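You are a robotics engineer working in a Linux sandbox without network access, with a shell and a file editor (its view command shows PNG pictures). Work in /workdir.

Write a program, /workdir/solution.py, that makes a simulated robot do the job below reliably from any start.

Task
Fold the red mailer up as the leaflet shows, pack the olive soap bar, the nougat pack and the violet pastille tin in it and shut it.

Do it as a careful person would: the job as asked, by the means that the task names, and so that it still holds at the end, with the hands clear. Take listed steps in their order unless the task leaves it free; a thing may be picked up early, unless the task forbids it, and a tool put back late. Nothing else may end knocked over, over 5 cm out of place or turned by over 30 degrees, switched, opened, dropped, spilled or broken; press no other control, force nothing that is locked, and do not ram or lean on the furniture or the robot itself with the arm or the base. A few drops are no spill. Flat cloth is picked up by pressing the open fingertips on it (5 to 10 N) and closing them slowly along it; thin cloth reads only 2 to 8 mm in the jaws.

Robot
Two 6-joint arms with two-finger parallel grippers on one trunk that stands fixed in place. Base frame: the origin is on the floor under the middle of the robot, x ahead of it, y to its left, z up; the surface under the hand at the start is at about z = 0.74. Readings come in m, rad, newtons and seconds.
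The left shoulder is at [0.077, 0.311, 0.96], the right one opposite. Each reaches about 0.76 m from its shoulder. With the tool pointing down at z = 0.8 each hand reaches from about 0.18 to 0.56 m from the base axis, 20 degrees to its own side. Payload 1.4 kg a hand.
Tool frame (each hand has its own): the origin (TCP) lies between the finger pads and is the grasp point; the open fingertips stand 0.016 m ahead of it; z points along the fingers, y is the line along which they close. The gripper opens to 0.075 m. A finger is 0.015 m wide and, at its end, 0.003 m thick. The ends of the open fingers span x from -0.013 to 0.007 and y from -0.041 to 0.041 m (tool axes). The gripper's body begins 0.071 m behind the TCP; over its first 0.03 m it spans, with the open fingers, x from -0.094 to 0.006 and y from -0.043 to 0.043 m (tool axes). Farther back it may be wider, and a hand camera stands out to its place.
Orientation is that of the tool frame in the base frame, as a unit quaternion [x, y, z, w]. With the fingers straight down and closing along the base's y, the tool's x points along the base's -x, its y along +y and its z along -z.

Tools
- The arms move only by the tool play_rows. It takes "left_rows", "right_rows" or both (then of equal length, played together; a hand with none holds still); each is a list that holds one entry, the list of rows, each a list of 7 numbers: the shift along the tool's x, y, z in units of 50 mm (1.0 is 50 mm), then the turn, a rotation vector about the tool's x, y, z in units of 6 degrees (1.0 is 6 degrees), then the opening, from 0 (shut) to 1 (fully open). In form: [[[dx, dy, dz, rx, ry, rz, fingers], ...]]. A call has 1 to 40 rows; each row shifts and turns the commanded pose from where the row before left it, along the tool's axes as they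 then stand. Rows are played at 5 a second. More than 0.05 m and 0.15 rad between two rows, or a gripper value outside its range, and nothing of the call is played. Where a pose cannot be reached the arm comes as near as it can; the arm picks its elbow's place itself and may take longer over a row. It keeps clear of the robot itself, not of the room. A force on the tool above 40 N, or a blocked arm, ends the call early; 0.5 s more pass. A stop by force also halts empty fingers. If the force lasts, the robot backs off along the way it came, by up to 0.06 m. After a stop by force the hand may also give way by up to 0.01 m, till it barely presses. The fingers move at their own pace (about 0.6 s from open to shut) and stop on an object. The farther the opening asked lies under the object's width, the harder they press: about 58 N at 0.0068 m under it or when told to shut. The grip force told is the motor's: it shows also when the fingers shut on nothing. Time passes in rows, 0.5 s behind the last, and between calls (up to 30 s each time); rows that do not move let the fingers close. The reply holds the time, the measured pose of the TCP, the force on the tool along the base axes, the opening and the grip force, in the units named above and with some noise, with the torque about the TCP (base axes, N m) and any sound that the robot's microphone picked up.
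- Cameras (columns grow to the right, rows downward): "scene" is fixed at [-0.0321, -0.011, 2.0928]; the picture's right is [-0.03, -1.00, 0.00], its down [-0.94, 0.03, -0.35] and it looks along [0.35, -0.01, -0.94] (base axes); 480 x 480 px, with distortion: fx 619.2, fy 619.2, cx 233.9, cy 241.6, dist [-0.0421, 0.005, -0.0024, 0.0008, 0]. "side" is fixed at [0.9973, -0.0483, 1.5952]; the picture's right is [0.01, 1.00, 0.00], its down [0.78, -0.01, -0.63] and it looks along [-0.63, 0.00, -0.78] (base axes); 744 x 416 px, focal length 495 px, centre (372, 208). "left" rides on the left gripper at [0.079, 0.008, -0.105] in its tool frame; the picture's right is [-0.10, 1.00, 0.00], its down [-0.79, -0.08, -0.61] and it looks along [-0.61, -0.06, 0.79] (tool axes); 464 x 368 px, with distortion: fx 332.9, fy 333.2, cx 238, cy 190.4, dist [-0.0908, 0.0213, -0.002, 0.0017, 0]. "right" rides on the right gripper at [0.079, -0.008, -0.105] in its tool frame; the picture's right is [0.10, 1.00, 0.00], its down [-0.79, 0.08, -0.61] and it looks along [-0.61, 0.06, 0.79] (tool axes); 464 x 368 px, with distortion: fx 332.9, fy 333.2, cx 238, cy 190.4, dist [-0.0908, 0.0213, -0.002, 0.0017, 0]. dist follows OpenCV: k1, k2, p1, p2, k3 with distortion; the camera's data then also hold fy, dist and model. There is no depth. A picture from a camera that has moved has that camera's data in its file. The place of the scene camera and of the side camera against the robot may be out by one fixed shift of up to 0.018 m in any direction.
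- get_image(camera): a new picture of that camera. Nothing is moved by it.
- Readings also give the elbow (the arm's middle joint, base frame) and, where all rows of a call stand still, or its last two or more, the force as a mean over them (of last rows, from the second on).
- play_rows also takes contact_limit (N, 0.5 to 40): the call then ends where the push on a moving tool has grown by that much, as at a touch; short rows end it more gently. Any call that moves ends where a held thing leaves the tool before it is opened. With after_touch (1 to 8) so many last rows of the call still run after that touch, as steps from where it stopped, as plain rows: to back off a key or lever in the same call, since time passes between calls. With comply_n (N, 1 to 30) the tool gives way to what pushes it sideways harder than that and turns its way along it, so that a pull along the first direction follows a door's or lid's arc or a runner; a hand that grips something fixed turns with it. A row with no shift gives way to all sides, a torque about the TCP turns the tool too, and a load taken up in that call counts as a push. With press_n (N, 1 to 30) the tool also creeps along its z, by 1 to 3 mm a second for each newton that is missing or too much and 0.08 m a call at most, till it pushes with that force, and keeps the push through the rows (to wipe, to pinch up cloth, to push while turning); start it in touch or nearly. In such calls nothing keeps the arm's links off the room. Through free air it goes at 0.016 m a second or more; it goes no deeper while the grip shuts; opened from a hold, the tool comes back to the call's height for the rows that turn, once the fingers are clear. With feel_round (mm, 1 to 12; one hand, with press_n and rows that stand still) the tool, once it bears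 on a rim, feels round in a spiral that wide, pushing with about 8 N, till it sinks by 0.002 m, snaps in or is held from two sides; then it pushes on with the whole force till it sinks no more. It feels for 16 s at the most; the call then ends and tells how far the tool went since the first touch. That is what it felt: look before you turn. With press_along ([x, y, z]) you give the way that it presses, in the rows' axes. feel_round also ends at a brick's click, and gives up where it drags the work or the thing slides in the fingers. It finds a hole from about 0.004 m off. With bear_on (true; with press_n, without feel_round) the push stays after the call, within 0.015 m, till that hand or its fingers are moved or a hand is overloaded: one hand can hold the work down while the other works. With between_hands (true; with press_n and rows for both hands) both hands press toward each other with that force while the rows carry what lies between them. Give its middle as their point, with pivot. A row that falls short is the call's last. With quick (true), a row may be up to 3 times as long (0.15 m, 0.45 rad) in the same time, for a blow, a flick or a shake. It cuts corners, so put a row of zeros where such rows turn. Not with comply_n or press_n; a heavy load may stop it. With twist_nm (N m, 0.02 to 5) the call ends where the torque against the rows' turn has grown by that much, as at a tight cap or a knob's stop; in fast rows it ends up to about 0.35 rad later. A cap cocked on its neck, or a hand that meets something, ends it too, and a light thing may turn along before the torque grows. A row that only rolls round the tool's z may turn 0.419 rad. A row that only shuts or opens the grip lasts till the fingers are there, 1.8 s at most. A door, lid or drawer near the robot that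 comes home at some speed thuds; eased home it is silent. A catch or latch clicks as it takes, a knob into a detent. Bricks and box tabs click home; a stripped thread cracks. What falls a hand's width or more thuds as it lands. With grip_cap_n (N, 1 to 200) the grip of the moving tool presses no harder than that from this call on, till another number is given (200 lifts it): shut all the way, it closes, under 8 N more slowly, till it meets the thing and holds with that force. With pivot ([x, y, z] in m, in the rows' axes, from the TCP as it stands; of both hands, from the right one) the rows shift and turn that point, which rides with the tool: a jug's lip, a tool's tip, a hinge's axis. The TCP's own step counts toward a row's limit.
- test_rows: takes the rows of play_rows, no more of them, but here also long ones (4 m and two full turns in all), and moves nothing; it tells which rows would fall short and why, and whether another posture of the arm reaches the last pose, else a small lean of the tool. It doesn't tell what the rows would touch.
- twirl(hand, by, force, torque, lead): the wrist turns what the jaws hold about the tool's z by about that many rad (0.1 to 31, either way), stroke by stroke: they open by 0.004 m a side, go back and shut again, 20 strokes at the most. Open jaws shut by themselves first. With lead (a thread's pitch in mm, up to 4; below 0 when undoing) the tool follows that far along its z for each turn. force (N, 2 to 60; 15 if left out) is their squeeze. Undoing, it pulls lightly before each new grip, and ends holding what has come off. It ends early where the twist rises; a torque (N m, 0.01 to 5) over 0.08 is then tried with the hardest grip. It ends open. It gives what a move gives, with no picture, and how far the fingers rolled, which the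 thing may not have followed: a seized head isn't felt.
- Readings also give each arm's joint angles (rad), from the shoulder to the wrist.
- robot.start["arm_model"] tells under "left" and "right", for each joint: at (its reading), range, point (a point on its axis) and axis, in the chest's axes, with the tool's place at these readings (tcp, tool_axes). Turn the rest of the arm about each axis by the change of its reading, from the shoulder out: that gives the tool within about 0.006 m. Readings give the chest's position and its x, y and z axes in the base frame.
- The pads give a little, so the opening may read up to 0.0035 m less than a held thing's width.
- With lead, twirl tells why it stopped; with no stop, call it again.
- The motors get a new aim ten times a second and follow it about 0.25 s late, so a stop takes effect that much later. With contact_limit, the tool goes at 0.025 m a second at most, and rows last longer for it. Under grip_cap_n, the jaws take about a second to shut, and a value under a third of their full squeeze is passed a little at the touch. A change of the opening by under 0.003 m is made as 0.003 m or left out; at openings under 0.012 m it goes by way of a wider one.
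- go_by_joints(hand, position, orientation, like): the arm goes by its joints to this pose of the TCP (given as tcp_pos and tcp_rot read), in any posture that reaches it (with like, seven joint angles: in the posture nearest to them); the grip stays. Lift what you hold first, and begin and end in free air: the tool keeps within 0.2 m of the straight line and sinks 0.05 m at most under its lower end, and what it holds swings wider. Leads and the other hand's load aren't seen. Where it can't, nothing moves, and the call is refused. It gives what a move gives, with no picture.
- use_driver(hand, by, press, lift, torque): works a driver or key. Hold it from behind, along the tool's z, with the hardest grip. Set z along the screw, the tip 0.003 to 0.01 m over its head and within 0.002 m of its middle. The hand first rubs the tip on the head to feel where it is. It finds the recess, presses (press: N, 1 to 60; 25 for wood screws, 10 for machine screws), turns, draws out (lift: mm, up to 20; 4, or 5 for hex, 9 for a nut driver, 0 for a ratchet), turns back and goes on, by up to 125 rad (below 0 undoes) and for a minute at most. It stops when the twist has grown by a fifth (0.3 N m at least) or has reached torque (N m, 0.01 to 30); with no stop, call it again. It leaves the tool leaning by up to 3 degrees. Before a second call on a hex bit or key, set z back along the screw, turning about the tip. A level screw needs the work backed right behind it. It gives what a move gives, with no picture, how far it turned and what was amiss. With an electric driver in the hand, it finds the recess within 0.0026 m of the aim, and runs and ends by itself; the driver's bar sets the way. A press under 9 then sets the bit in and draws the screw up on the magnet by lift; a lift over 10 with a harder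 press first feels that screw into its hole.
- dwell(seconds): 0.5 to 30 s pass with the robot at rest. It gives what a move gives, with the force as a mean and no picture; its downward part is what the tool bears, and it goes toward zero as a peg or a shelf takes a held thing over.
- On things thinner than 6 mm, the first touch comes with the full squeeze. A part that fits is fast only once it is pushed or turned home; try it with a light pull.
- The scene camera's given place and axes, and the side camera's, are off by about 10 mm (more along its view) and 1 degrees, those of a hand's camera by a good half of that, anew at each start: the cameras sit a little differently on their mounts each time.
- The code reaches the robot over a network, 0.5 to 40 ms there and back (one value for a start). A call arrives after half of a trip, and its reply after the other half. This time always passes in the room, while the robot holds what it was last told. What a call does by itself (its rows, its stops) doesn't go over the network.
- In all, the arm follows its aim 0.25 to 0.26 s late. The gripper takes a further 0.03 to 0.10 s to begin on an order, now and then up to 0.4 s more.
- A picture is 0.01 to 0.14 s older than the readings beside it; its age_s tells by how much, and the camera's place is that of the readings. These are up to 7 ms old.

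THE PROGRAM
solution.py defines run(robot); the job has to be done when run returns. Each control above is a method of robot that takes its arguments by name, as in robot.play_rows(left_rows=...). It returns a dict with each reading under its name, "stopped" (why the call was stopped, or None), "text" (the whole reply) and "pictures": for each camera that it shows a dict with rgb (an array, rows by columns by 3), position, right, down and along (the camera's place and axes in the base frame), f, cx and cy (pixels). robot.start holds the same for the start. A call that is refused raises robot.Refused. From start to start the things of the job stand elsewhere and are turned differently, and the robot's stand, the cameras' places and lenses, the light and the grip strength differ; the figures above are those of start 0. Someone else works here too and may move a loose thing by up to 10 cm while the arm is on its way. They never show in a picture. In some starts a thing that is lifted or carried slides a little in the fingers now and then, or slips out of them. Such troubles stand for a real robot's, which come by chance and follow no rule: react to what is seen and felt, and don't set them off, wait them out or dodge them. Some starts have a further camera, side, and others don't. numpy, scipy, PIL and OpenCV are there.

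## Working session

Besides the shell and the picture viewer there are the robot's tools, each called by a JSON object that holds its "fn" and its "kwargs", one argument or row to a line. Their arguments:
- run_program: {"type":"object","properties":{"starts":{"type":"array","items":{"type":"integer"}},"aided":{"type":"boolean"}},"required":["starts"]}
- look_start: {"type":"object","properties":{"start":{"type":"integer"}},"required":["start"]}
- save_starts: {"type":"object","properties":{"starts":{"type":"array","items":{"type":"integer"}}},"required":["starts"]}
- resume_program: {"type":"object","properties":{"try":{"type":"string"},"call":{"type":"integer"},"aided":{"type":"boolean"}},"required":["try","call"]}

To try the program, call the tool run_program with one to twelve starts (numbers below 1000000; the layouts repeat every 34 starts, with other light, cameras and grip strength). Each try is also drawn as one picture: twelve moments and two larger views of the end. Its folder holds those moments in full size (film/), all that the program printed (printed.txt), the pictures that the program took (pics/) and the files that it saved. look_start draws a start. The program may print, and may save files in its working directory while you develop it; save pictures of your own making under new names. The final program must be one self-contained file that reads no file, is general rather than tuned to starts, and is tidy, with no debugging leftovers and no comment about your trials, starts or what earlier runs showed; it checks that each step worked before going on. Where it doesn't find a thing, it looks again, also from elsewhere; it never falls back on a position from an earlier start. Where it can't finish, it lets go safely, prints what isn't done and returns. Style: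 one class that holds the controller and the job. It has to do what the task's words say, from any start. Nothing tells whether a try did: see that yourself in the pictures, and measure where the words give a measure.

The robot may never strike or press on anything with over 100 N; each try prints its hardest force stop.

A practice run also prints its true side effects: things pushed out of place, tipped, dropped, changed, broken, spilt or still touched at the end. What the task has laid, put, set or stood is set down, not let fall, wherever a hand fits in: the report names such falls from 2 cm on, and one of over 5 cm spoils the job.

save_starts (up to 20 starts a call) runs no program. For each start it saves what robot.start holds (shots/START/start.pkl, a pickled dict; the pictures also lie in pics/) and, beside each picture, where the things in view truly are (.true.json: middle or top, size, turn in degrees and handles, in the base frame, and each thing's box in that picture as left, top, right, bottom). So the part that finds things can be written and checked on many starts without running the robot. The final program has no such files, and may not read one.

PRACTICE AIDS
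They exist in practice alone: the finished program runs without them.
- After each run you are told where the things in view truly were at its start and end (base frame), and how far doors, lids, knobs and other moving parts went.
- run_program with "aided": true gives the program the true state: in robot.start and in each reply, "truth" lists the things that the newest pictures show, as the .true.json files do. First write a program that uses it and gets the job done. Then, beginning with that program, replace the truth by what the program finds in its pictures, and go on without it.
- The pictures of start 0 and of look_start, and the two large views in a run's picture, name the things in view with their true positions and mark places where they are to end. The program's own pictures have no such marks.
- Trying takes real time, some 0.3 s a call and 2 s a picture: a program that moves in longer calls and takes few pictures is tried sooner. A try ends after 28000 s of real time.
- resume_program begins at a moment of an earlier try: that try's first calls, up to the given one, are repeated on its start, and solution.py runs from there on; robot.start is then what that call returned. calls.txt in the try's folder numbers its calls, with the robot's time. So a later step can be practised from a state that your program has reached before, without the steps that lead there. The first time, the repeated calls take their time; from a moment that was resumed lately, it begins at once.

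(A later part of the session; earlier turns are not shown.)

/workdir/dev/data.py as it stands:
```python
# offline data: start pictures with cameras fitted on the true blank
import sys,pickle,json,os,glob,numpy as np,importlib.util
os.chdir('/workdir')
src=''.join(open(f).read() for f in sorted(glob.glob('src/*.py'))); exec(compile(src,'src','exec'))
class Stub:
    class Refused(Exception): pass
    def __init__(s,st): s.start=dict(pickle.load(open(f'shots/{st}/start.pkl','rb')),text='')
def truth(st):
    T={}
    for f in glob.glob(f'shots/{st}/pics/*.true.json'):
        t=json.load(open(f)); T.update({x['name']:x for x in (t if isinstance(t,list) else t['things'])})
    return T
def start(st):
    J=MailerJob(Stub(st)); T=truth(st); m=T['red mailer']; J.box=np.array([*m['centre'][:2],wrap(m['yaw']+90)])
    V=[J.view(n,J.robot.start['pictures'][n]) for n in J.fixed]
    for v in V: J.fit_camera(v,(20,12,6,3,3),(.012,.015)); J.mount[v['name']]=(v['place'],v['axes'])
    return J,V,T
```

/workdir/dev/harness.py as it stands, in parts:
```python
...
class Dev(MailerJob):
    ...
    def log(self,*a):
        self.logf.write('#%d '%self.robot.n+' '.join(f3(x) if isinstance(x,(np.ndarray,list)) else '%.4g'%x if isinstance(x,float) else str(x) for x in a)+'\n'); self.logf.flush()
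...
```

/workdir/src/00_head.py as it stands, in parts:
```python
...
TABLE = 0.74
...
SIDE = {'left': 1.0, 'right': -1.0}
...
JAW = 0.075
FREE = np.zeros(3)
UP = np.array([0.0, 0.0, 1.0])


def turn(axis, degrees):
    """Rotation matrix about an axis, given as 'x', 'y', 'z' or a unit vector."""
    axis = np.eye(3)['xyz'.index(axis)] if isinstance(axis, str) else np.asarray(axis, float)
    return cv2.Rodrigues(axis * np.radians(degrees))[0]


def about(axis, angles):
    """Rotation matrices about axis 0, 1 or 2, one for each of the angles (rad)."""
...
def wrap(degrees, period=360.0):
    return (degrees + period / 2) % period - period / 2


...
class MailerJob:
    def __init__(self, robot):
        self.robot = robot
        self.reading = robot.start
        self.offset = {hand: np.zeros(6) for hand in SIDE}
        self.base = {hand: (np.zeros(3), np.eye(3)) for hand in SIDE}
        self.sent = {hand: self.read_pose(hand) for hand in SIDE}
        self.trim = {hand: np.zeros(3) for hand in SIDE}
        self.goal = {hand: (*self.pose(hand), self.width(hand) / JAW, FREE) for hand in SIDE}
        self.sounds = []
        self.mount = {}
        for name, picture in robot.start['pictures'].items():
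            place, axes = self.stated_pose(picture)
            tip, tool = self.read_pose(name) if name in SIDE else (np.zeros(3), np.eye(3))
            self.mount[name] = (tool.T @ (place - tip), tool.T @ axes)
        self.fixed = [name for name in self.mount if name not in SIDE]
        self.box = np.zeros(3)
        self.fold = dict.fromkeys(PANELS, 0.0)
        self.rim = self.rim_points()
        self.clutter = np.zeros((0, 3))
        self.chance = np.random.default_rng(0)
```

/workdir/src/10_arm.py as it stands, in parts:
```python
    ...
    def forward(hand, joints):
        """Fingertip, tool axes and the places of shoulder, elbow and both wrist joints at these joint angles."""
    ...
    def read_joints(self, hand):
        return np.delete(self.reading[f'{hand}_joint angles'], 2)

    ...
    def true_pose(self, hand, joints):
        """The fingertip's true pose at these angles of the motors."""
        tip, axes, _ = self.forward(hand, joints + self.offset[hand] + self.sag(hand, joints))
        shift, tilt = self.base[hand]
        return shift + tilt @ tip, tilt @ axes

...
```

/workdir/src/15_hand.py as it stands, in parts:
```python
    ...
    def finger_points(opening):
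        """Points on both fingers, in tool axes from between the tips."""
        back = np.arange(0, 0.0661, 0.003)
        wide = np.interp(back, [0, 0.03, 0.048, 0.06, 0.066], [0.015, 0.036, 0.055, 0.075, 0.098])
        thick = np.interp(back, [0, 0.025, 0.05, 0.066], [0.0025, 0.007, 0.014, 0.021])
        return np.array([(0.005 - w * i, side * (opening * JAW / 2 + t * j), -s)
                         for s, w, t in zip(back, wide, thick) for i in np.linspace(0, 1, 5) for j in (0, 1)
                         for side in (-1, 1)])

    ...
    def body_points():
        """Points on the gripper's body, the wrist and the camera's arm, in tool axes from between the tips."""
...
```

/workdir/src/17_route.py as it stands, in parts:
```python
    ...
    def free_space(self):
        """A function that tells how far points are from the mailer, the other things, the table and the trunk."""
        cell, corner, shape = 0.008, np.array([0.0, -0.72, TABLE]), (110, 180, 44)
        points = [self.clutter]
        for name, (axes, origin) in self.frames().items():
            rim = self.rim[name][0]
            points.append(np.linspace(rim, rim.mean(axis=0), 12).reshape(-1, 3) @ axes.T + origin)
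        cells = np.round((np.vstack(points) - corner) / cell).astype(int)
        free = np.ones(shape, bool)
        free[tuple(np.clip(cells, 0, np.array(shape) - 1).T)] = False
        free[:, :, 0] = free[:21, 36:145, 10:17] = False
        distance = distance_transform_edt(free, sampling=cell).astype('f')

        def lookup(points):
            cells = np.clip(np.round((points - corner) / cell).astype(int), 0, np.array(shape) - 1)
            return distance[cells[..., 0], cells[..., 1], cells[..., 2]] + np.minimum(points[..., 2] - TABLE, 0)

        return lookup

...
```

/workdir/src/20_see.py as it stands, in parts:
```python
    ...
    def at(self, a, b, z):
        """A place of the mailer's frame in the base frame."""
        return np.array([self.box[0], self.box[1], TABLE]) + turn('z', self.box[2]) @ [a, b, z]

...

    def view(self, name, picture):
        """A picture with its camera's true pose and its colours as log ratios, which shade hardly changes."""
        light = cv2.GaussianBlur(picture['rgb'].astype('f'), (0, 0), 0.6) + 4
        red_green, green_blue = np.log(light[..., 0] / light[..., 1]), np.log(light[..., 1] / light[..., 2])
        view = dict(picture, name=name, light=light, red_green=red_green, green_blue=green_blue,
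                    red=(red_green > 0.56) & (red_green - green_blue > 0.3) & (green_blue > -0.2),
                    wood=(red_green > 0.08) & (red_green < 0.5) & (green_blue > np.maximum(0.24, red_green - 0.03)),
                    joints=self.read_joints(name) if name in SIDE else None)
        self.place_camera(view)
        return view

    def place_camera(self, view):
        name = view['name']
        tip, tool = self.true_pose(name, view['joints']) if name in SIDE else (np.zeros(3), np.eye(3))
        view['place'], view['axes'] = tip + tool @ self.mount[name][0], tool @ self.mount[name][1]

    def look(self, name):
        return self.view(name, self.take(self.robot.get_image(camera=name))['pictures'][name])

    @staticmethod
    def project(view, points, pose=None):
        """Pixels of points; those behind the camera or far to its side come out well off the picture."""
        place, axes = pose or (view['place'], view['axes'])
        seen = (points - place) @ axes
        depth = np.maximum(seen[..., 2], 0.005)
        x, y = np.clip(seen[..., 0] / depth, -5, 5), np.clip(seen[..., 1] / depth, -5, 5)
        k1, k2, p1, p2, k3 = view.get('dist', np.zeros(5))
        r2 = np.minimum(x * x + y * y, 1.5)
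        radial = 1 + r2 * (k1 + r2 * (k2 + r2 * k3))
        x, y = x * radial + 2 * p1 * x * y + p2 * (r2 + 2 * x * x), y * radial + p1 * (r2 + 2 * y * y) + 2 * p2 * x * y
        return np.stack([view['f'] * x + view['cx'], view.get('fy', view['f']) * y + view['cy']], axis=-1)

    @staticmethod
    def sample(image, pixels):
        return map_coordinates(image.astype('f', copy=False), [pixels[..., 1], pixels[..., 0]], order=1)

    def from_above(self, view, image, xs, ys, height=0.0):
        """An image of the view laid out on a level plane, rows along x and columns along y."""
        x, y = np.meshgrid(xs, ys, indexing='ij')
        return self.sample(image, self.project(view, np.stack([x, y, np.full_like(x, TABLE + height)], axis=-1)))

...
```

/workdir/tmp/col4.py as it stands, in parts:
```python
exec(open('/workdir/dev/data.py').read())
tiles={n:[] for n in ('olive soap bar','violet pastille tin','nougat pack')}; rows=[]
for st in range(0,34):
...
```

View /workdir/tmp/m.png

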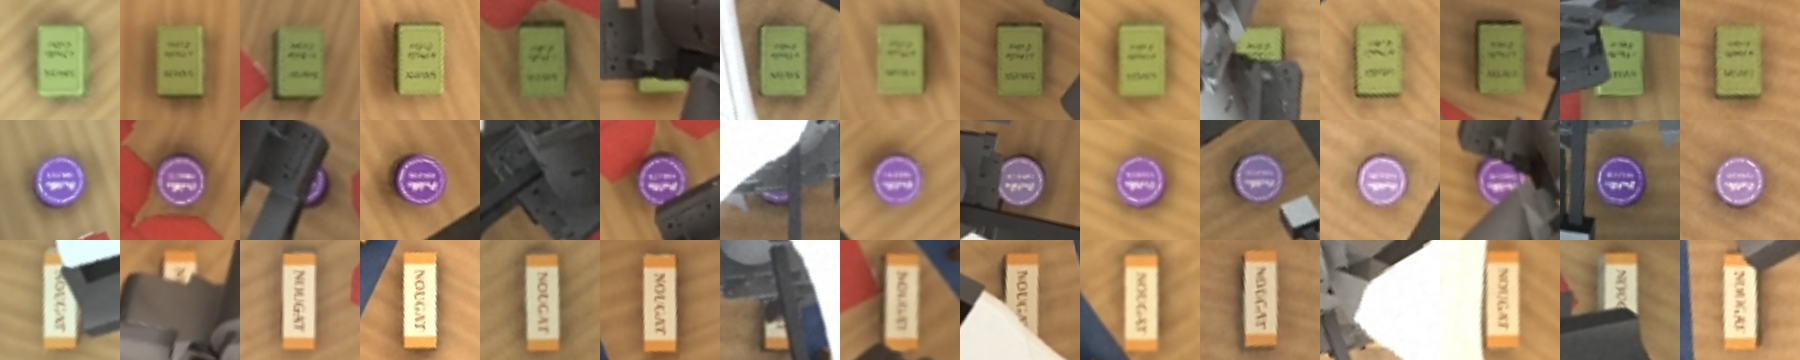

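```bash
cd /workdir; python3 - <<'E'
s=open('src/00_head.py').read()
s=s.replace('''UP = np.array([0.0, 0.0, 1.0])
''','''UP = np.array([0.0, 0.0, 1.0])

# The goods: width and length, and their colours against the table's (log of red/green, green/blue and green).
GOODS = {
    'soap bar': (0.046, 0.07, [(-0.28, 0.14, 0.0)]),
    'pastille tin': (0.05, 0.05, [(0.05, -0.62, -0.1), (0.1, -0.95, -0.5)]),
    'nougat pack': (0.032, 0.095, [(-0.15, -0.2, 0.4), (0.13, 0.27, 0.15)]),
}
THICK = 0.017
''',1)
s=s.replace('''        self.clutter = np.zeros((0, 3))
''','''        self.wood = {}
        self.near, self.left, self.right, self.far = 0.0, 0.7, -0.7, np.array([(-1.0, 1.2), (1.0, 1.2)])
        self.goods = {}
''',1)
open('src/00_head.py','w').write(s)
s=open('src/20_see.py').read()
i=s.index('    def view(self'); j=s.index('    def place_camera')
s=s[:i]+'''    def view(self, name, picture):
        """A picture with its camera's true pose and its colours as log ratios, which shade hardly changes."""
        light = cv2.GaussianBlur(picture['rgb'].astype('f'), (0, 0), 0.6) + 4
        red_green, green_blue = np.log(light[..., 0] / light[..., 1]), np.log(light[..., 1] / light[..., 2])
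        wood = (red_green > 0.08) & (red_green < 0.5) & (green_blue > np.maximum(0.24, red_green - 0.03))
        colour = np.dstack([red_green, green_blue, np.log(light[..., 1])])
        if name not in self.wood or wood.mean() > 0.2:
            self.wood[name] = np.median(colour[wood], axis=0) if wood.any() else np.array([0.26, 0.41, 4.87])
        view = dict(picture, name=name, light=light, red_green=red_green, wood=wood, colour=colour - self.wood[name],
                    red=(red_green > 0.56) & (red_green - green_blue > 0.3) & (green_blue > -0.2),
                    joints=self.read_joints(name) if name in SIDE else None)
        self.place_camera(view)
        view['hidden'] = self.robot_mask(view)
        return view

    def robot_mask(self, view):
        """Where in a view the robot may be in the way."""
        mask = np.zeros(view['red'].shape, 'u1')
        cube = np.array(list(itertools.product((-1, 1), repeat=3)))
        parts = [cube * [0.17, 0.44, 0.03] + [0, 0, 0.845]]
        for hand in SIDE:
            joints = self.read_joints(hand)
            tip, axes = self.true_pose(hand, joints)
            fingers = self.finger_points(self.width(hand) / JAW)
            pieces = [fingers[fingers[:, 1] * side > 0] for side in (-1, 1)]
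            if hand != view['name']:
                pieces += np.split(self.body_points(), [126, 158])
                chain = self.forward(hand, joints + self.offset[hand])[2]
                parts += [np.vstack([a + 0.042 * cube, b + 0.042 * cube]) for a, b in zip(chain, chain[1:])]
            margin = 0.002 if hand == view['name'] else 0.007
            parts += [(tip + piece @ axes.T + margin * cube[:, None]).reshape(-1, 3) for piece in pieces]
        for points in parts:
            points = points[(points - view['place']) @ view['axes'][:, 2] > 0.03]
            if len(points) > 2:
                cv2.fillConvexPoly(mask, cv2.convexHull(np.round(self.project(view, points)).astype('i')), 1)
        return mask > 0

'''+s[j:]
open('src/20_see.py','w').write(s)
s=open('src/17_route.py').read()
s=s.replace("points = [self.clutter]","points = [self.clutter()]")
open('src/17_route.py','w').write(s)
s=open('src/15_hand.py').read()
s=s.replace("side * (opening * JAW / 2 + t * j), -s)","side * (opening * JAW / 2 + t * j + 1e-6), -s)")
open('src/15_hand.py','w').write(s)
E
cat > src/25_table.py <<'E'

    # ------------------------------------------------------------------ the table and the goods

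    def survey(self, views):
        """Finds the bare strip of table round the blank: its near, left and right ends and the leaflet's foot."""
        cell = 0.004
        xs, ys = np.arange(0.08, 1.0, cell), np.arange(-0.7, 0.7, cell)
        bare = np.zeros((len(xs), len(ys)))
        for view in views:
            red_green, green_blue, green = np.moveaxis(view['colour'], -1, 0)
            like = (np.abs(red_green) < 0.08) & (np.abs(green_blue) < 0.12) & (np.abs(green) < 0.45)
            bare += self.from_above(view, np.where(view['red'] | view['hidden'], 0, 2.0 * like - 1.1), xs, ys)

        def end(votes, start, way):
            """The index up to which the votes, counted from a start, are most for bare table."""
            return start + way * int(np.cumsum(votes[start::way]).argmax())

        i, j = np.searchsorted(xs, self.at(0.04, 0, 0)[0]), np.searchsorted(ys, self.at(0.04, 0, 0)[1])
        rows = slice(i - 15, i + 35)
        for _ in range(2):
            right, left = (end(bare[rows].sum(axis=0), j, way) for way in (-1, 1))
            near = end(bare[:, right:left].sum(axis=1), i, -1)
            rows = slice(near, i + 35)
        self.near, self.left, self.right = xs[near], ys[left], ys[right]
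        beyond = cv2.blur(bare, (5, 1)) - 0.25 * np.abs(bare)
        foot = np.array([xs[end(beyond[:, k] + 0.05, i, 1)] for k in range(right, left + 1)])
        self.far = np.stack([ys[right:left + 1], minimum_filter(median_filter(foot, 31), 5)], axis=1)

    def room_on_table(self, points):
        """How far points keep from the table's near and left edges, from the mat and from the leaflet."""
        x, y = points[..., 0], points[..., 1]
        return np.array([x - self.near, self.left - y, y - self.right, np.interp(y, *self.far.T) - x])

    def clutter(self):
        """Points on what stands about: the parts on the mat, the leaflets that lean back behind, and the goods."""
        x, y = np.meshgrid(np.arange(self.near, 0.9, 0.008), np.arange(-0.72, 0.5, 0.008))
        foot = np.where(y < self.right, self.near + 0.4, np.interp(y, *self.far.T))
        height = np.maximum(0.068 * (y < self.right), np.minimum(1.6 * (x - foot), 0.25) * (y < self.left))
        points = [np.stack([x, y, TABLE + height * part], axis=-1)[height > 0] for part in (0.3, 0.65, 1)]
        for name, pose in self.goods.items():
            outline = self.outline(name, pose)
            points.append(np.linspace(outline, outline.mean(axis=0), 4).reshape(-1, 3))
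        return np.vstack(points)

    @staticmethod
    def outline(name, pose, top=THICK):
        """Points round the top face of one of the goods at a pose (x, y, heading of its length)."""
        width, length, _ = GOODS[name]
        around = np.arange(24) * np.pi / 12
        ring = np.stack([np.cos(around), np.sin(around)], axis=1)
        if width != length:
            ring /= np.abs(ring).max(axis=1)[:, None]
        return np.c_[ring * [length / 2, width / 2], np.zeros(24)] @ turn('z', pose[2]).T + [*pose[:2], TABLE + top]

    @staticmethod
    def likeness(name, view):
        """For each pixel, from -1 to 1, how much it looks like one of the goods; 0 where the robot is in the way."""
        def distance(colour):
            return np.linalg.norm((view['colour'] - colour) * [1, 0.8, 0.15], axis=-1)

        mine = np.min([distance(colour) for colour in GOODS[name][2]], axis=0)
        others = [(0, 0, 0), (0, 0, -0.6), (0.3, -0.13, -0.3), (0.61, -0.26, -0.5), (-0.24, -0.38, -0.8), (-0.23, -0.35, 0.5),
                  (-0.55, -0.9, -0.7)] + [colours[0] for other, (_, _, colours) in GOODS.items() if other != name]
        rest = np.min([distance(colour) for colour in others], axis=0)
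        return np.clip(2 * (rest - mine) / (rest + mine), -1, 1) * ~view['hidden']

    def spot(self, name, views, around=None, top=THICK):
        """The pose of one of the goods, on the strip or within 0.13 m of a place; None if the views don't show it."""
        cell, half = 0.003, 22
        low, high = ([self.near, self.right], [self.near + 0.5, self.left]) if around is None else (
            around[:2] - 0.13, around[:2] + 0.13)
        xs, ys = (np.arange(a - half * cell, b + half * cell, cell) for a, b in zip(low, high))
        images = [self.likeness(name, view) for view in views]
        evidence = np.sum([self.from_above(view, image, xs, ys, top) for view, image in zip(views, images)], axis=0)
        inside = self.room_on_table(np.stack(np.meshgrid(xs, ys, indexing='ij'), axis=-1)).min(axis=0) > -0.01
        evidence = np.where(inside, evidence, np.minimum(evidence, 0)).astype('f')
        best = (0, None)
        for heading in range(0, 180, 10):
            shape = np.zeros((2 * half + 1,) * 2, 'f')
            cv2.fillPoly(shape, [np.round(self.outline(name, (0, 0, heading))[:, 1::-1] / cell + half).astype('i')], 1)
            rim = cv2.dilate(shape, np.ones((7, 7), 'u1')) - shape
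            scores = (cv2.matchTemplate(evidence, shape, cv2.TM_CCORR)
                      - cv2.matchTemplate(np.maximum(evidence, 0), rim, cv2.TM_CCORR))
            _, score, _, (j, i) = cv2.minMaxLoc(scores)
            if score > best[0]:
                best = (score, np.array([xs[i + half], ys[j + half], heading]))
        if best[1] is None:
            return None
        xs, ys = (np.arange(-0.075, 0.075, 0.0015) + centre for centre in best[1][:2])
        grid = np.stack([*np.meshgrid(xs, ys, indexing='ij'), np.ones((len(xs), len(ys)))], axis=-1).astype('f')
        images = [self.from_above(view, image, xs, ys, top) for view, image in zip(views, images)]

        def shapes(pose):
            upper, lower = self.outline(name, pose, top), self.outline(name, pose, top - THICK)
            for view in views:
                cast = lower + (view['place'] - lower) * THICK / (view['place'][2] - lower[0, 2])
                faces = ConvexHull(np.vstack([upper, cast])[:, :2]).equations.astype('f')
                yield np.clip(0.5 - (grid @ faces.T).max(axis=-1) / 0.003, 0, 1)

        pose = minimize(lambda pose: -sum((shape * image).sum() for shape, image in zip(shapes(pose), images)), best[1],
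                        method='Nelder-Mead', options=dict(
                            initial_simplex=best[1] + np.vstack([np.zeros(3), np.diag([0.004, 0.004, 7])]), maxfev=70)).x
        shown = max((shape * np.sign(image)).sum() / shape.sum() for shape, image in zip(shapes(pose), images))
        return pose if shown > 0.35 else None
E
sed -i 's/^from scipy.ndimage import .*/from scipy.ndimage import distance_transform_edt, map_coordinates, median_filter, minimum_filter/; s/^from scipy.optimize import .*/from scipy.optimize import least_squares, minimize\nfrom scipy.spatial import ConvexHull/' src/00_head.py
cat > tmp/sv.py <<'E'
exec(open('/workdir/dev/data.py').read())
import time
xs=np.arange(1.0,.1,-.004); ys=np.arange(.55,-.6,-.004); tiles=[]; NM={'soap bar':'olive soap bar','pastille tin':'violet pastille tin','nougat pack':'nougat pack'}; out={}
for st in range(34):
    J,V,T=start(st); V=V[:int(sys.argv[1])]; v=V[0]
    for w in V: w['hidden']=J.robot_mask(w)
    J.survey(V); t0=time.time()
    im=np.stack([J.from_above(v,v['rgb'][...,c]*(1-.4*v['hidden']*(c>0)),xs,ys) for c in (2,1,0)],-1).astype('u1').copy()
    px=lambda p:(int((.55-p[1])/.004),int((1-p[0])/.004))
    cv2.polylines(im,[np.array([px(p) for p in [(J.near,J.left),(J.near,J.right),*J.far[:,::-1]]])],True,(0,255,0))
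    msg=''
    for n in GOODS:
        p=J.spot(n,V); t=T[NM[n]]
        if p is None: msg+=' %s None'%n[0]; continue
        cv2.polylines(im,[np.array([px(q) for q in J.outline(n,p)])],True,(0,255,255)); e=np.linalg.norm(p[:2]-t['centre'][:2])*1000; a=wrap(p[2]-t['yaw']-90,180)*(n[0]!='p')
        if e>3 or abs(a)>4: msg+=' %s %.0f/%.0f'%(n[0],e,a)
    print(st,'%.3f L%.3f R%.3f far %.3f'%(J.near,J.left,J.right,J.far[:,1].min()),msg)
    out[st]=dict(near=J.near,left=J.left,right=J.right,far=J.far,box=J.box,goods={n:np.array([*T[NM[n]]['centre'][:2],wrap(T[NM[n]]['yaw']+90,180)]) for n in GOODS})
    cv2.putText(im,'%d'%st,(3,16),0,.6,(0,255,255),2); tiles.append(im)
tiles+=[tiles[0]*0]*2; print(time.time()-t0); pickle.dump(out,open('tmp/layouts.pkl','wb'))
cv2.imwrite('tmp/m.png',np.vstack([np.hstack(tiles[i:i+6]) for i in range(0,36,6)]))
E
python3 tmp/sv.py 2
```

```text
0 0.232 L0.300 R-0.388 far 0.696  n None
1 0.232 L0.408 R-0.288 far 0.716  p None n None
2 0.180 L0.248 R-0.440 far 0.580  n 3/1
3 0.284 L0.248 R-0.440 far 0.788  p 5/0 n 3/0
4 0.284 L0.396 R-0.292 far 0.776  p 3/-0 n 3/-1
5 0.232 L0.408 R-0.288 far 0.680  p 6/0
6 0.232 L0.300 R-0.388 far 0.736 
7 0.232 L0.348 R-0.340 far 0.716  n None
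8 0.280 L0.348 R-0.340 far 0.748  p 4/-0 n 5/0
9 0.332 L0.400 R-0.292 far 0.792  p None
10 0.184 L0.348 R-0.340 far 0.672  n 7/0
11 0.296 L0.296 R-0.388 far 0.708  p 9/-0 n 3/-1
12 0.232 L0.248 R-0.436 far 0.716  s None p 9/0 n 3/-0
13 0.232 L0.348 R-0.336 far 0.728  n 4/1
14 0.284 L0.252 R-0.436 far 0.724  p 4/0
15 0.232 L0.300 R-0.388 far 0.692  p 5/0
16 0.236 L0.344 R-0.340 far 0.428  p None n 513/-80
17 0.284 L0.348 R-0.340 far 0.756  p 3/0 n 3/1
18 0.372 L0.408 R-0.288 far 0.856  n 6/-0
19 0.184 L0.248 R-0.436 far 0.680 
20 0.232 L0.352 R-0.336 far 0.732  s 4/0 n 5/0
21 0.180 L0.248 R-0.436 far 0.624  s 4/0 p 4/-0 n 4/1
22 0.280 L0.300 R-0.388 far 0.756  n 18/1
23 0.280 L0.408 R-0.288 far 0.740  s 3/-0 p 3/0 n 5/-1
24 0.188 L0.248 R-0.440 far 0.676  n None
25 0.304 L0.296 R-0.392 far 0.708  s None p 4/0
26 0.236 L0.248 R-0.440 far 0.552  n 3/-0
27 0.332 L0.296 R-0.388 far 0.668  s 3/0 p 4/0 n 5/-0
28 0.332 L0.248 R-0.440 far 0.796  n 3/-2
29 0.180 L0.248 R-0.440 far 0.408  p 5/-0 n 5/-1
30 0.280 L0.248 R-0.440 far 0.744  p 5/0 n None
31 0.184 L0.344 R-0.340 far 0.668  s None p 4/0
32 0.332 L0.200 R-0.488 far 0.788  s 3/0 p None n 5/0
33 0.232 L0.352 R-0.036 far 0.612  n None
0.9326930046081543
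```

View /workdir/tmp/m.png

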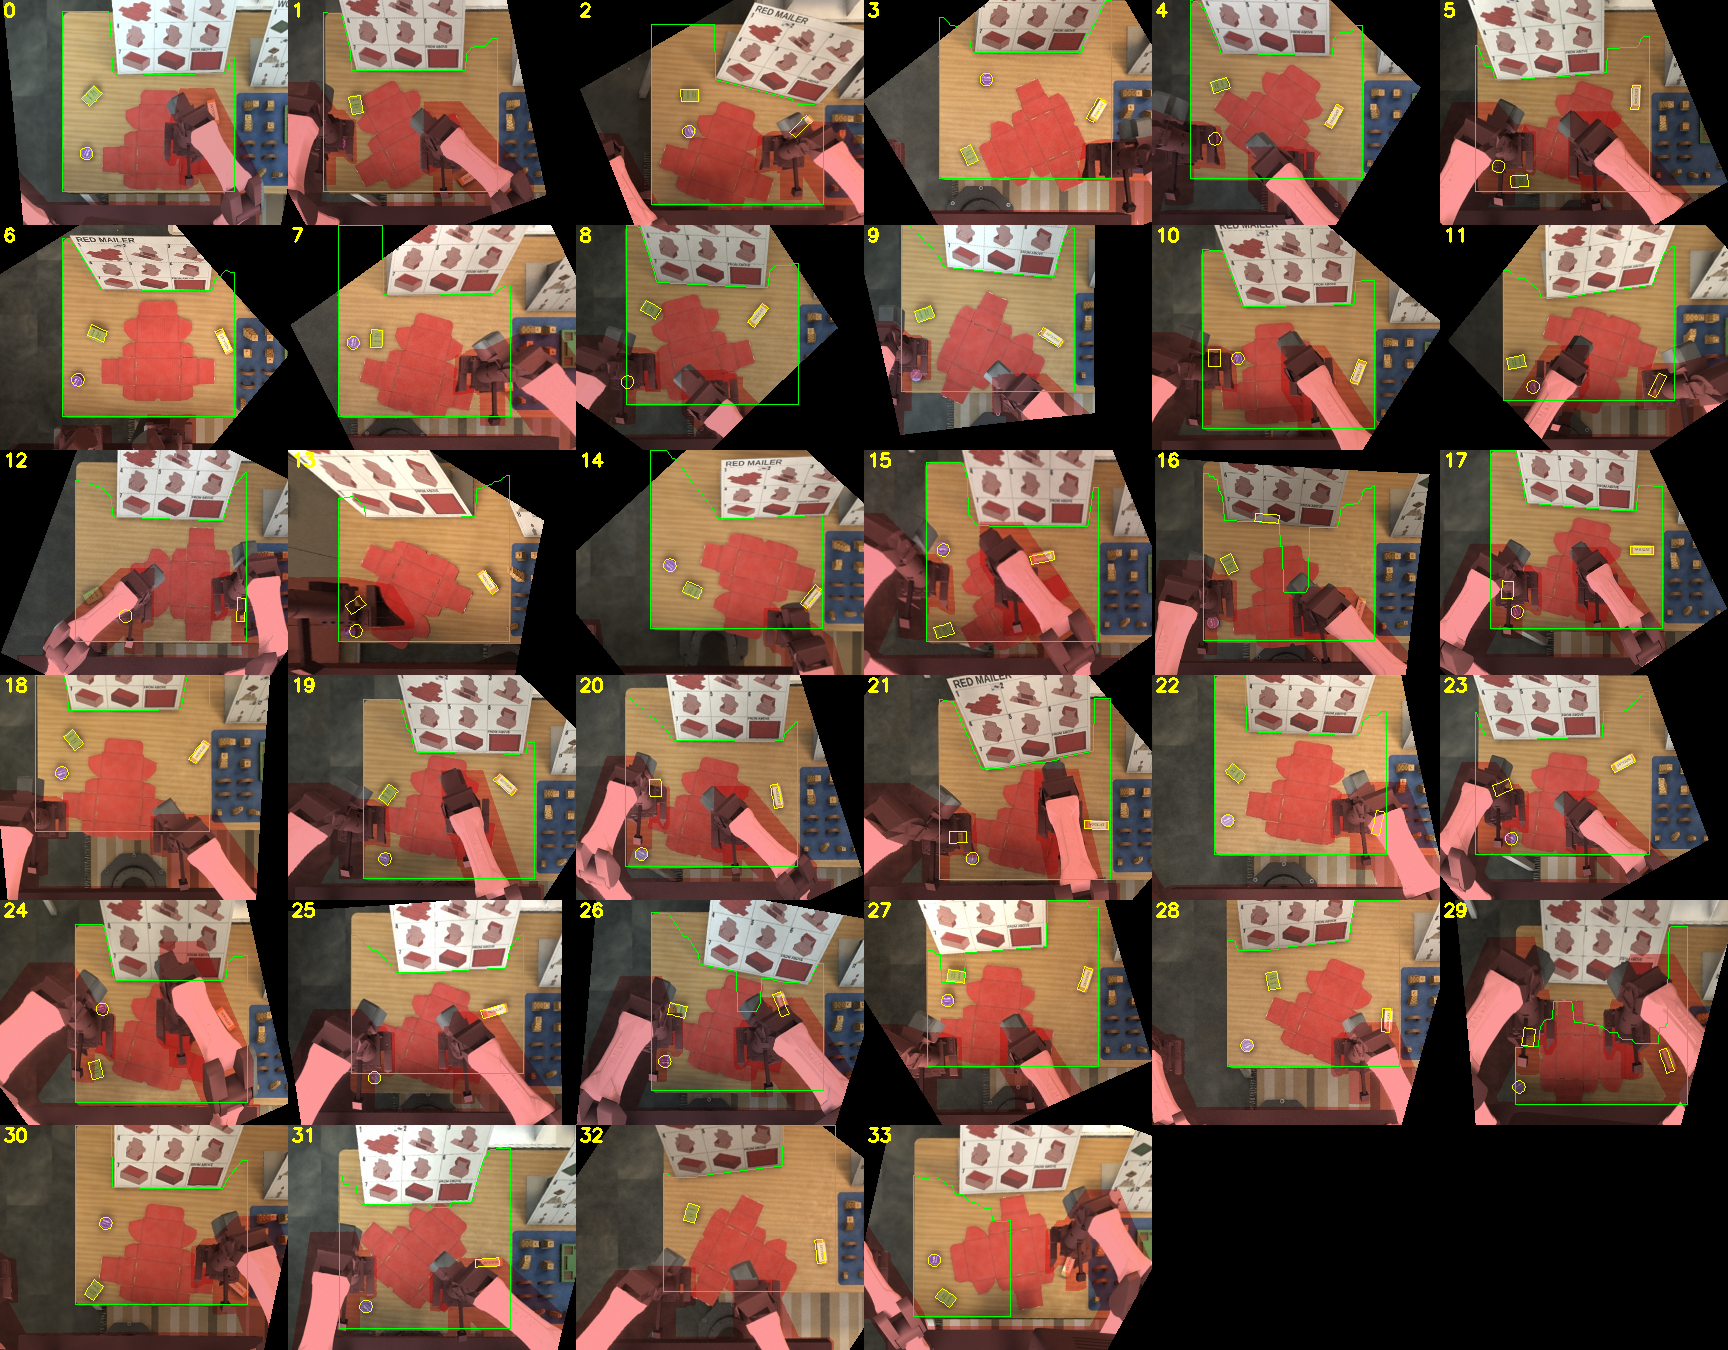

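```bash
cd /workdir; python3 - <<'E'
s=open('src/25_table.py').read()
i=s.index("            like = (np.abs(red_green)"); j=s.index("        def end(votes")
s=s[:i]+'''            off = np.maximum(np.abs(red_green) / 0.08, np.abs(green_blue) / 0.12)
            votes = 0.9 * ((off < 1) & (np.abs(green) < 0.45)) - 1.1 * ((off > 1.7) | (green < -1.1))
            bare += self.from_above(view, votes * ~(view['red'] | view['hidden']), xs, ys)

'''+s[j:]
s=s.replace("        beyond = cv2.blur(bare, (5, 1)) - 0.25 * np.abs(bare)\n","        beyond = cv2.blur(bare, (5, 1))\n")
s=s.replace("minimum_filter(median_filter(foot, 31), 5)","minimum_filter(median_filter(foot, 41), 5)")
s=s.replace('''        inside = self.room_on_table(np.stack(np.meshgrid(xs, ys, indexing='ij'), axis=-1)).min(axis=0) > -0.01
        evidence = np.where(inside, evidence, np.minimum(evidence, 0)).astype('f')
''','''        room = self.room_on_table(np.stack(np.meshgrid(xs, ys, indexing='ij'), axis=-1))
        evidence = np.where((room.min(axis=0) > -0.025) & (room[3] > 0.01), evidence, np.minimum(evidence, 0)).astype('f')
''')
s=s.replace("        best = (0, None)\n","        best = (0.15 * GOODS[name][0] * GOODS[name][1] / cell ** 2, None)\n")
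open('src/25_table.py','w').write(s)
s=open('src/20_see.py').read()
s=s.replace("joints=self.read_joints(name) if name in SIDE else None)","joints={hand: self.read_joints(hand) for hand in SIDE}, width={hand: self.width(hand) for hand in SIDE})")
s=s.replace("""        for hand in SIDE:
            joints = self.read_joints(hand)
            tip, axes = self.true_pose(hand, joints)
            fingers = self.finger_points(self.width(hand) / JAW)""","""        for hand, joints in view['joints'].items():
            tip, axes = self.true_pose(hand, joints)
            fingers = self.finger_points(view['width'][hand] / JAW)""")
s=s.replace("parts += [np.vstack([a + 0.042 * cube, b + 0.042 * cube]) for a, b in zip(chain, chain[1:])]","parts += [np.vstack([a + size * cube, b + size * cube])\n                          for a, b, size in zip(chain, chain[1:], (0.045, 0.036, 0.056))]")
s=s.replace("self.true_pose(name, view['joints']) if name","self.true_pose(name, view['joints'][name]) if name")
open('src/20_see.py','w').write(s)
E
python3 tmp/sv.py 2 | awk '{printf "%s | ", $0} END {print ""}' | sed 's/0\././g'; cat runs/0[3-6]*/texts.txt | grep -i -E "stopped|out of reach|short|heard" | grep -v "^#" | sed -E 's/[0-9.]+/N/g' | cut -c1-330 | sort | uniq -c | sort -rn | head -20
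```

```text
0 .228 L.300 R-.392 far .700  n None | 1 .228 L.412 R-.288 far .716  p None n None | 2 .180 L.252 R-.440 far .588  | 3 .280 L.252 R-.440 far .788  p 5/0 n 3/0 | 4 .280 L.400 R-.292 far .776  p 3/-0 n 4/0 | 5 .232 L.412 R-.288 far .684  p 6/0 | 6 .232 L.300 R-.388 far .736  | 7 .232 L.348 R-.340 far .716  n None | 8 .280 L.348 R-.340 far .752  p 4/-0 n 5/0 | 9 .332 L.404 R-.292 far .796  p None | 10 .180 L.356 R-.340 far .672  n 7/0 | 11 .284 L.300 R-.388 far .712  p 9/-0 n 3/-1 | 12 .232 L.252 R-.436 far .720  s 4/-1 p 9/0 n 3/-0 | 13 .232 L.356 R-.336 far .728  n 4/1 | 14 .280 L.252 R-.440 far .724  p 4/0 | 15 .228 L.300 R-.388 far .692  p 5/0 | 16 .232 L.348 R-.340 far .692  p None n None | 17 .280 L.360 R-.340 far .760  p 3/0 | 18 .368 L.408 R-.288 far .856  n 9/-0 | 19 .180 L.248 R-.440 far .684  | 20 .232 L.352 R-.340 far .736  s 4/0 n 5/0 | 21 .180 L.248 R-.440 far .628  s 4/0 p 4/-0 n 4/1 | 22 .280 L.300 R-.388 far .760  n 18/1 | 23 .280 L.408 R-.288 far .740  s 4/-0 p 3/0 n 5/-1 | 24 .188 L.252 R-.440 far .676  p 3/0 n None | 25 .232 L.300 R-.392 far .708  s None p 5/0 | 26 .232 L.248 R-.440 far .676  n 3/1 | 27 .332 L.300 R-.388 far .784  s 3/0 p 4/0 n 5/-0 | 28 .332 L.248 R-.440 far .800  n 4/-1 | 29 .176 L.252 R-.440 far .656  p 5/-0 n 5/-1 | 30 .280 L.252 R-.440 far .744  p 4/0 n None | 31 .180 L.348 R-.344 far .680  s None p 4/0 n 3/-0 | 32 .332 L.200 R-.492 far .796  s 3/0 p None n 4/1 | 33 .232 L.352 R-.056 far .708  n None | .9020307064056396 | 
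      3 stopped in row N (left hand): the arm was blocked; the commanded pose is now the measured one
      3 heard: click, click
      2 left hand out of reach, approached as far as the arm can: row N (row N: the arm would meet the robot's body; short by N m and N rad)
```

```bash
cd /workdir; cat runs/057_start6/log.txt | cut -c1-110 | head -50; sed -n '/^STATE/,$p' runs/057_start6/solution.py | tail -n +2 | tail -22; grep -n "hold(" runs/049_start6/solution.py runs/05[0-8]_start6/solution.py | grep -v "def hold" | cut -c1-220 | tail -8
```

```text
#312 pitched w 43.5 [89.1 98.1 62.8] 250 t 0 [1 1 1]
#314 shut w 16.8 [90.4 75 105.2] 270.6 t 0 [1 1 1]
#316 lifted w 8.5 [90.4 59.9 119.7] 270 t 0 [1 1 1]
#318 ajar w 12.5 [89.8 69.5 107.4] 266.7 t 0 [1 1 1]
#320 chewed45 w 8.5 [90 70.4 109.7] 270.1 t 0 [1 1 1]
#322 lifted w 8.5 [90 70.4 109.7] 270.1 t 0 [1 1 1]
#324 rho-7 w 9.2 [90.4 73.4 106.8] 270.6 t 1 [1 1 1]
#326 ajar w 13.2 [89.8 73.6 105.5] 268.9 t 0 [1 1 1]
#328 chewed45 w 9.7 [90.4 72.8 107.3] 270.5 t 0 [1 1 1]
#330 lifted w 8.5 [90.1 67.8 112.2] 270.1 t 0 [1 1 1]
#332 rho-14 w 11 [90.4 76.4 103.9] 270.7 t 3 [1 1 1]
#334 ajar w 14 [90.4 75.1 105.2] 270.7 t 0 [1 1 1]
#336 chewed45 w 13.8 [90.4 74.8 105.4] 270.6 t 0 [1 1 1]
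#338 lifted w 8.3 [90.4 60.3 119.3] 270 t 0 [1 1 1]
#340 rho-3 w 8.5 [90.4 61.8 117.9] 270.1 t 0 [1 1 1]
#342 ajar w 12.7 [90 69.3 106.3] 265.6 t 0 [1 1 1]
#344 chewed10 w 9.2 [90.3 69.6 110.5] 270.4 t 0 [1 1 1]
#347    SOUND heard: click, click
#348 lifted w 8.8 [89.8 73.9 106.3] 270 t 0 [1 1 1]
#350 rho-7 w 9.2 [90.4 75.5 104.8] 270.7 t 0 [1 1 1]
#352 ajar w 16.3 [89.7 75.5 103.7] 268.9 t 0 [1 1 1]
#354 chewed20 w 10.5 [90.4 75.7 104.5] 270.6 t 0 [1 1 1]
#358 lifted w 9.5 [90.4 74.6 105.6] 270.6 t 1 [1 1 1]
#360 ajar w 13.5 [89.7 74.7 104.5] 268.9 t 0 [1 1 1]
#362 chewed45 w 9.7 [90.4 74.4 105.8] 270.6 t 0 [1 1 1]
#365 free w 59.5 [89.8 74.4 104.7] 268.9 t 0 [1 1 1]
#373 press w 0 [89.6 94.5 85.9] 270 t 0 [1 1 1]
#375 off w 0 [89.6 93.4 85.9] 268.9 t 0 [1 1 1]
#380   = L M [0.414 -0.045 0.741] 1 t0 back=89? front=90? LBE=90? LFE=90? LI=86? LO=90? LT=93? RBE=90? RFE=90?
#380 MARK sides
def wall_pose(J,h,rho,l,F=FREE,w=None,A=.01):
    """rho>0: leaning outward"""
    s=SIDE[h]; r=np.radians(rho); R=J.aim(0,33,-s*rho); Y=s*R[:,1]
    w=w or .0097*np.cos(r)+l*abs(np.sin(r))
    outer=J.at(A,s*(.0948+(l*np.sin(-r) if rho<0 else 0)),.0645-l)
    return outer-w/2*Y,R,0.,F
def close(J,h):
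    J.move(h,(*wall_pose(J,h,-14,.034,w=.04)[:2],.58),step=.008); tl(J,h,'pitched')
    J.play({h:[wall_pose(J,h,-14,.036,w=.03)]*3},grip_cap_n=45); tl(J,h,'shut')
    for lo,rho,more,cap in ((0,0,.004,45),(0,-7,.004,45),(0,-14,.004,45),(0,-3,.004,10),(0,-7,.007,20),(-7,-7,.004,45)):
        J.move(h,wall_pose(J,h,-14,.038),wall_pose(J,h,lo,.038),step=.003,grip_cap_n=45); tl(J,h,'lifted')
        if rho!=lo: J.move(h,wall_pose(J,h,rho,.038),step=.003); tl(J,h,'rho%d'%rho)
        J.grip(h,(J.width(h)+more)/JAW); tl(J,h,'ajar')
        J.grip(h,0.,grip_cap_n=cap); tl(J,h,'chewed%d'%cap)
        if cap<45: J.grip(h,(J.width(h)+.004)/JAW); J.grip(h,0.,grip_cap_n=45)
    J.grip(h,.6,grip_cap_n=200); J.let_go(h,.8); tl(J,h,'free')
def press(J,h,b):
    s=SIDE[h]; R=J.aim(0,33,0)
    J.move(h,(J.at(0,b,.082),R,0.)); J.settle(h); J.move(h,(J.at(0,b,.069),),(None,None,None,-16*UP),step=.005); J.wait(.5); tl(J,h,'press')
    J.shift(h,.05*UP); tl(J,h,'off')
def experiment(J):
    J.max_stops=3; close(J,'left'); sync(J); press(J,'left',.0885); J.let_go('right'); J.park('right','left'); sync(J); J.ang('L'); J.mark('sides')
runs/049_start6/solution.py:1036:    J.hold('right',-.02,(.395,-.05,0),pitch=36,force=14); lift_side(J,'left'); roll(J,'left'); J.let_go('right'); J.park('right'); press(J,'left'); J.park('left'); sync(J); J.ang('L'); J.
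runs/050_start6/solution.py:1044:    J.hold('right',-.02,(.41,-.05,0),pitch=36,force=14); sync(J,False); J.ang('held'); lift_side(J,'left'); roll(J,'left'); J.let_go('right'); J.park('right','left'); sync(J); J.ang('L');
runs/051_start6/solution.py:1050:    J.hold('right',-.045,(.41,-.05,0),pitch=36,force=14); sync(J,False); J.ang('held'); lift_side(J,'left'); roll(J,'left'); J.let_go('right'); J.park('right','left'); sync(J); J.ang('L')
runs/052_start6/solution.py:1052:    J.hold('right',-.045,(.41,-.05,0),pitch=36,force=14); sync(J,False); J.ang('held'); lift_side(J,'left'); roll(J,'left'); J.let_go('right'); J.park('right','left'); sync(J); J.ang('L')
runs/054_start6/solution.py:1027:    J.hold('right',-.045,(.40,-.005,-2),pitch=36,force=12); sync(J); J.ang('held'); wing(J,'left'); J.let_go('right'); J.park('right','left'); sync(J); J.ang('LW'); J.mark('LW')
runs/054_start6/solution.py:1028:    J.hold('left',.045,pitch=36,force=12); wing(J,'right'); J.let_go('left'); J.park('right','left'); sync(J); J.ang('RW'); J.mark('RW')
runs/058_start6/solution.py:1054:    J.hold('right',-.045,(.40,-.0,0),pitch=36,force=12); sync(J); wing(J,'left'); J.let_go('right'); J.park('right','left'); sync(J)
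runs/058_start6/solution.py:1055:    J.hold('left',.045,pitch=36,force=12); wing(J,'right'); J.let_go('left'); J.park('right','left'); sync(J); J.ang('RW'); J.mark('RW')
```

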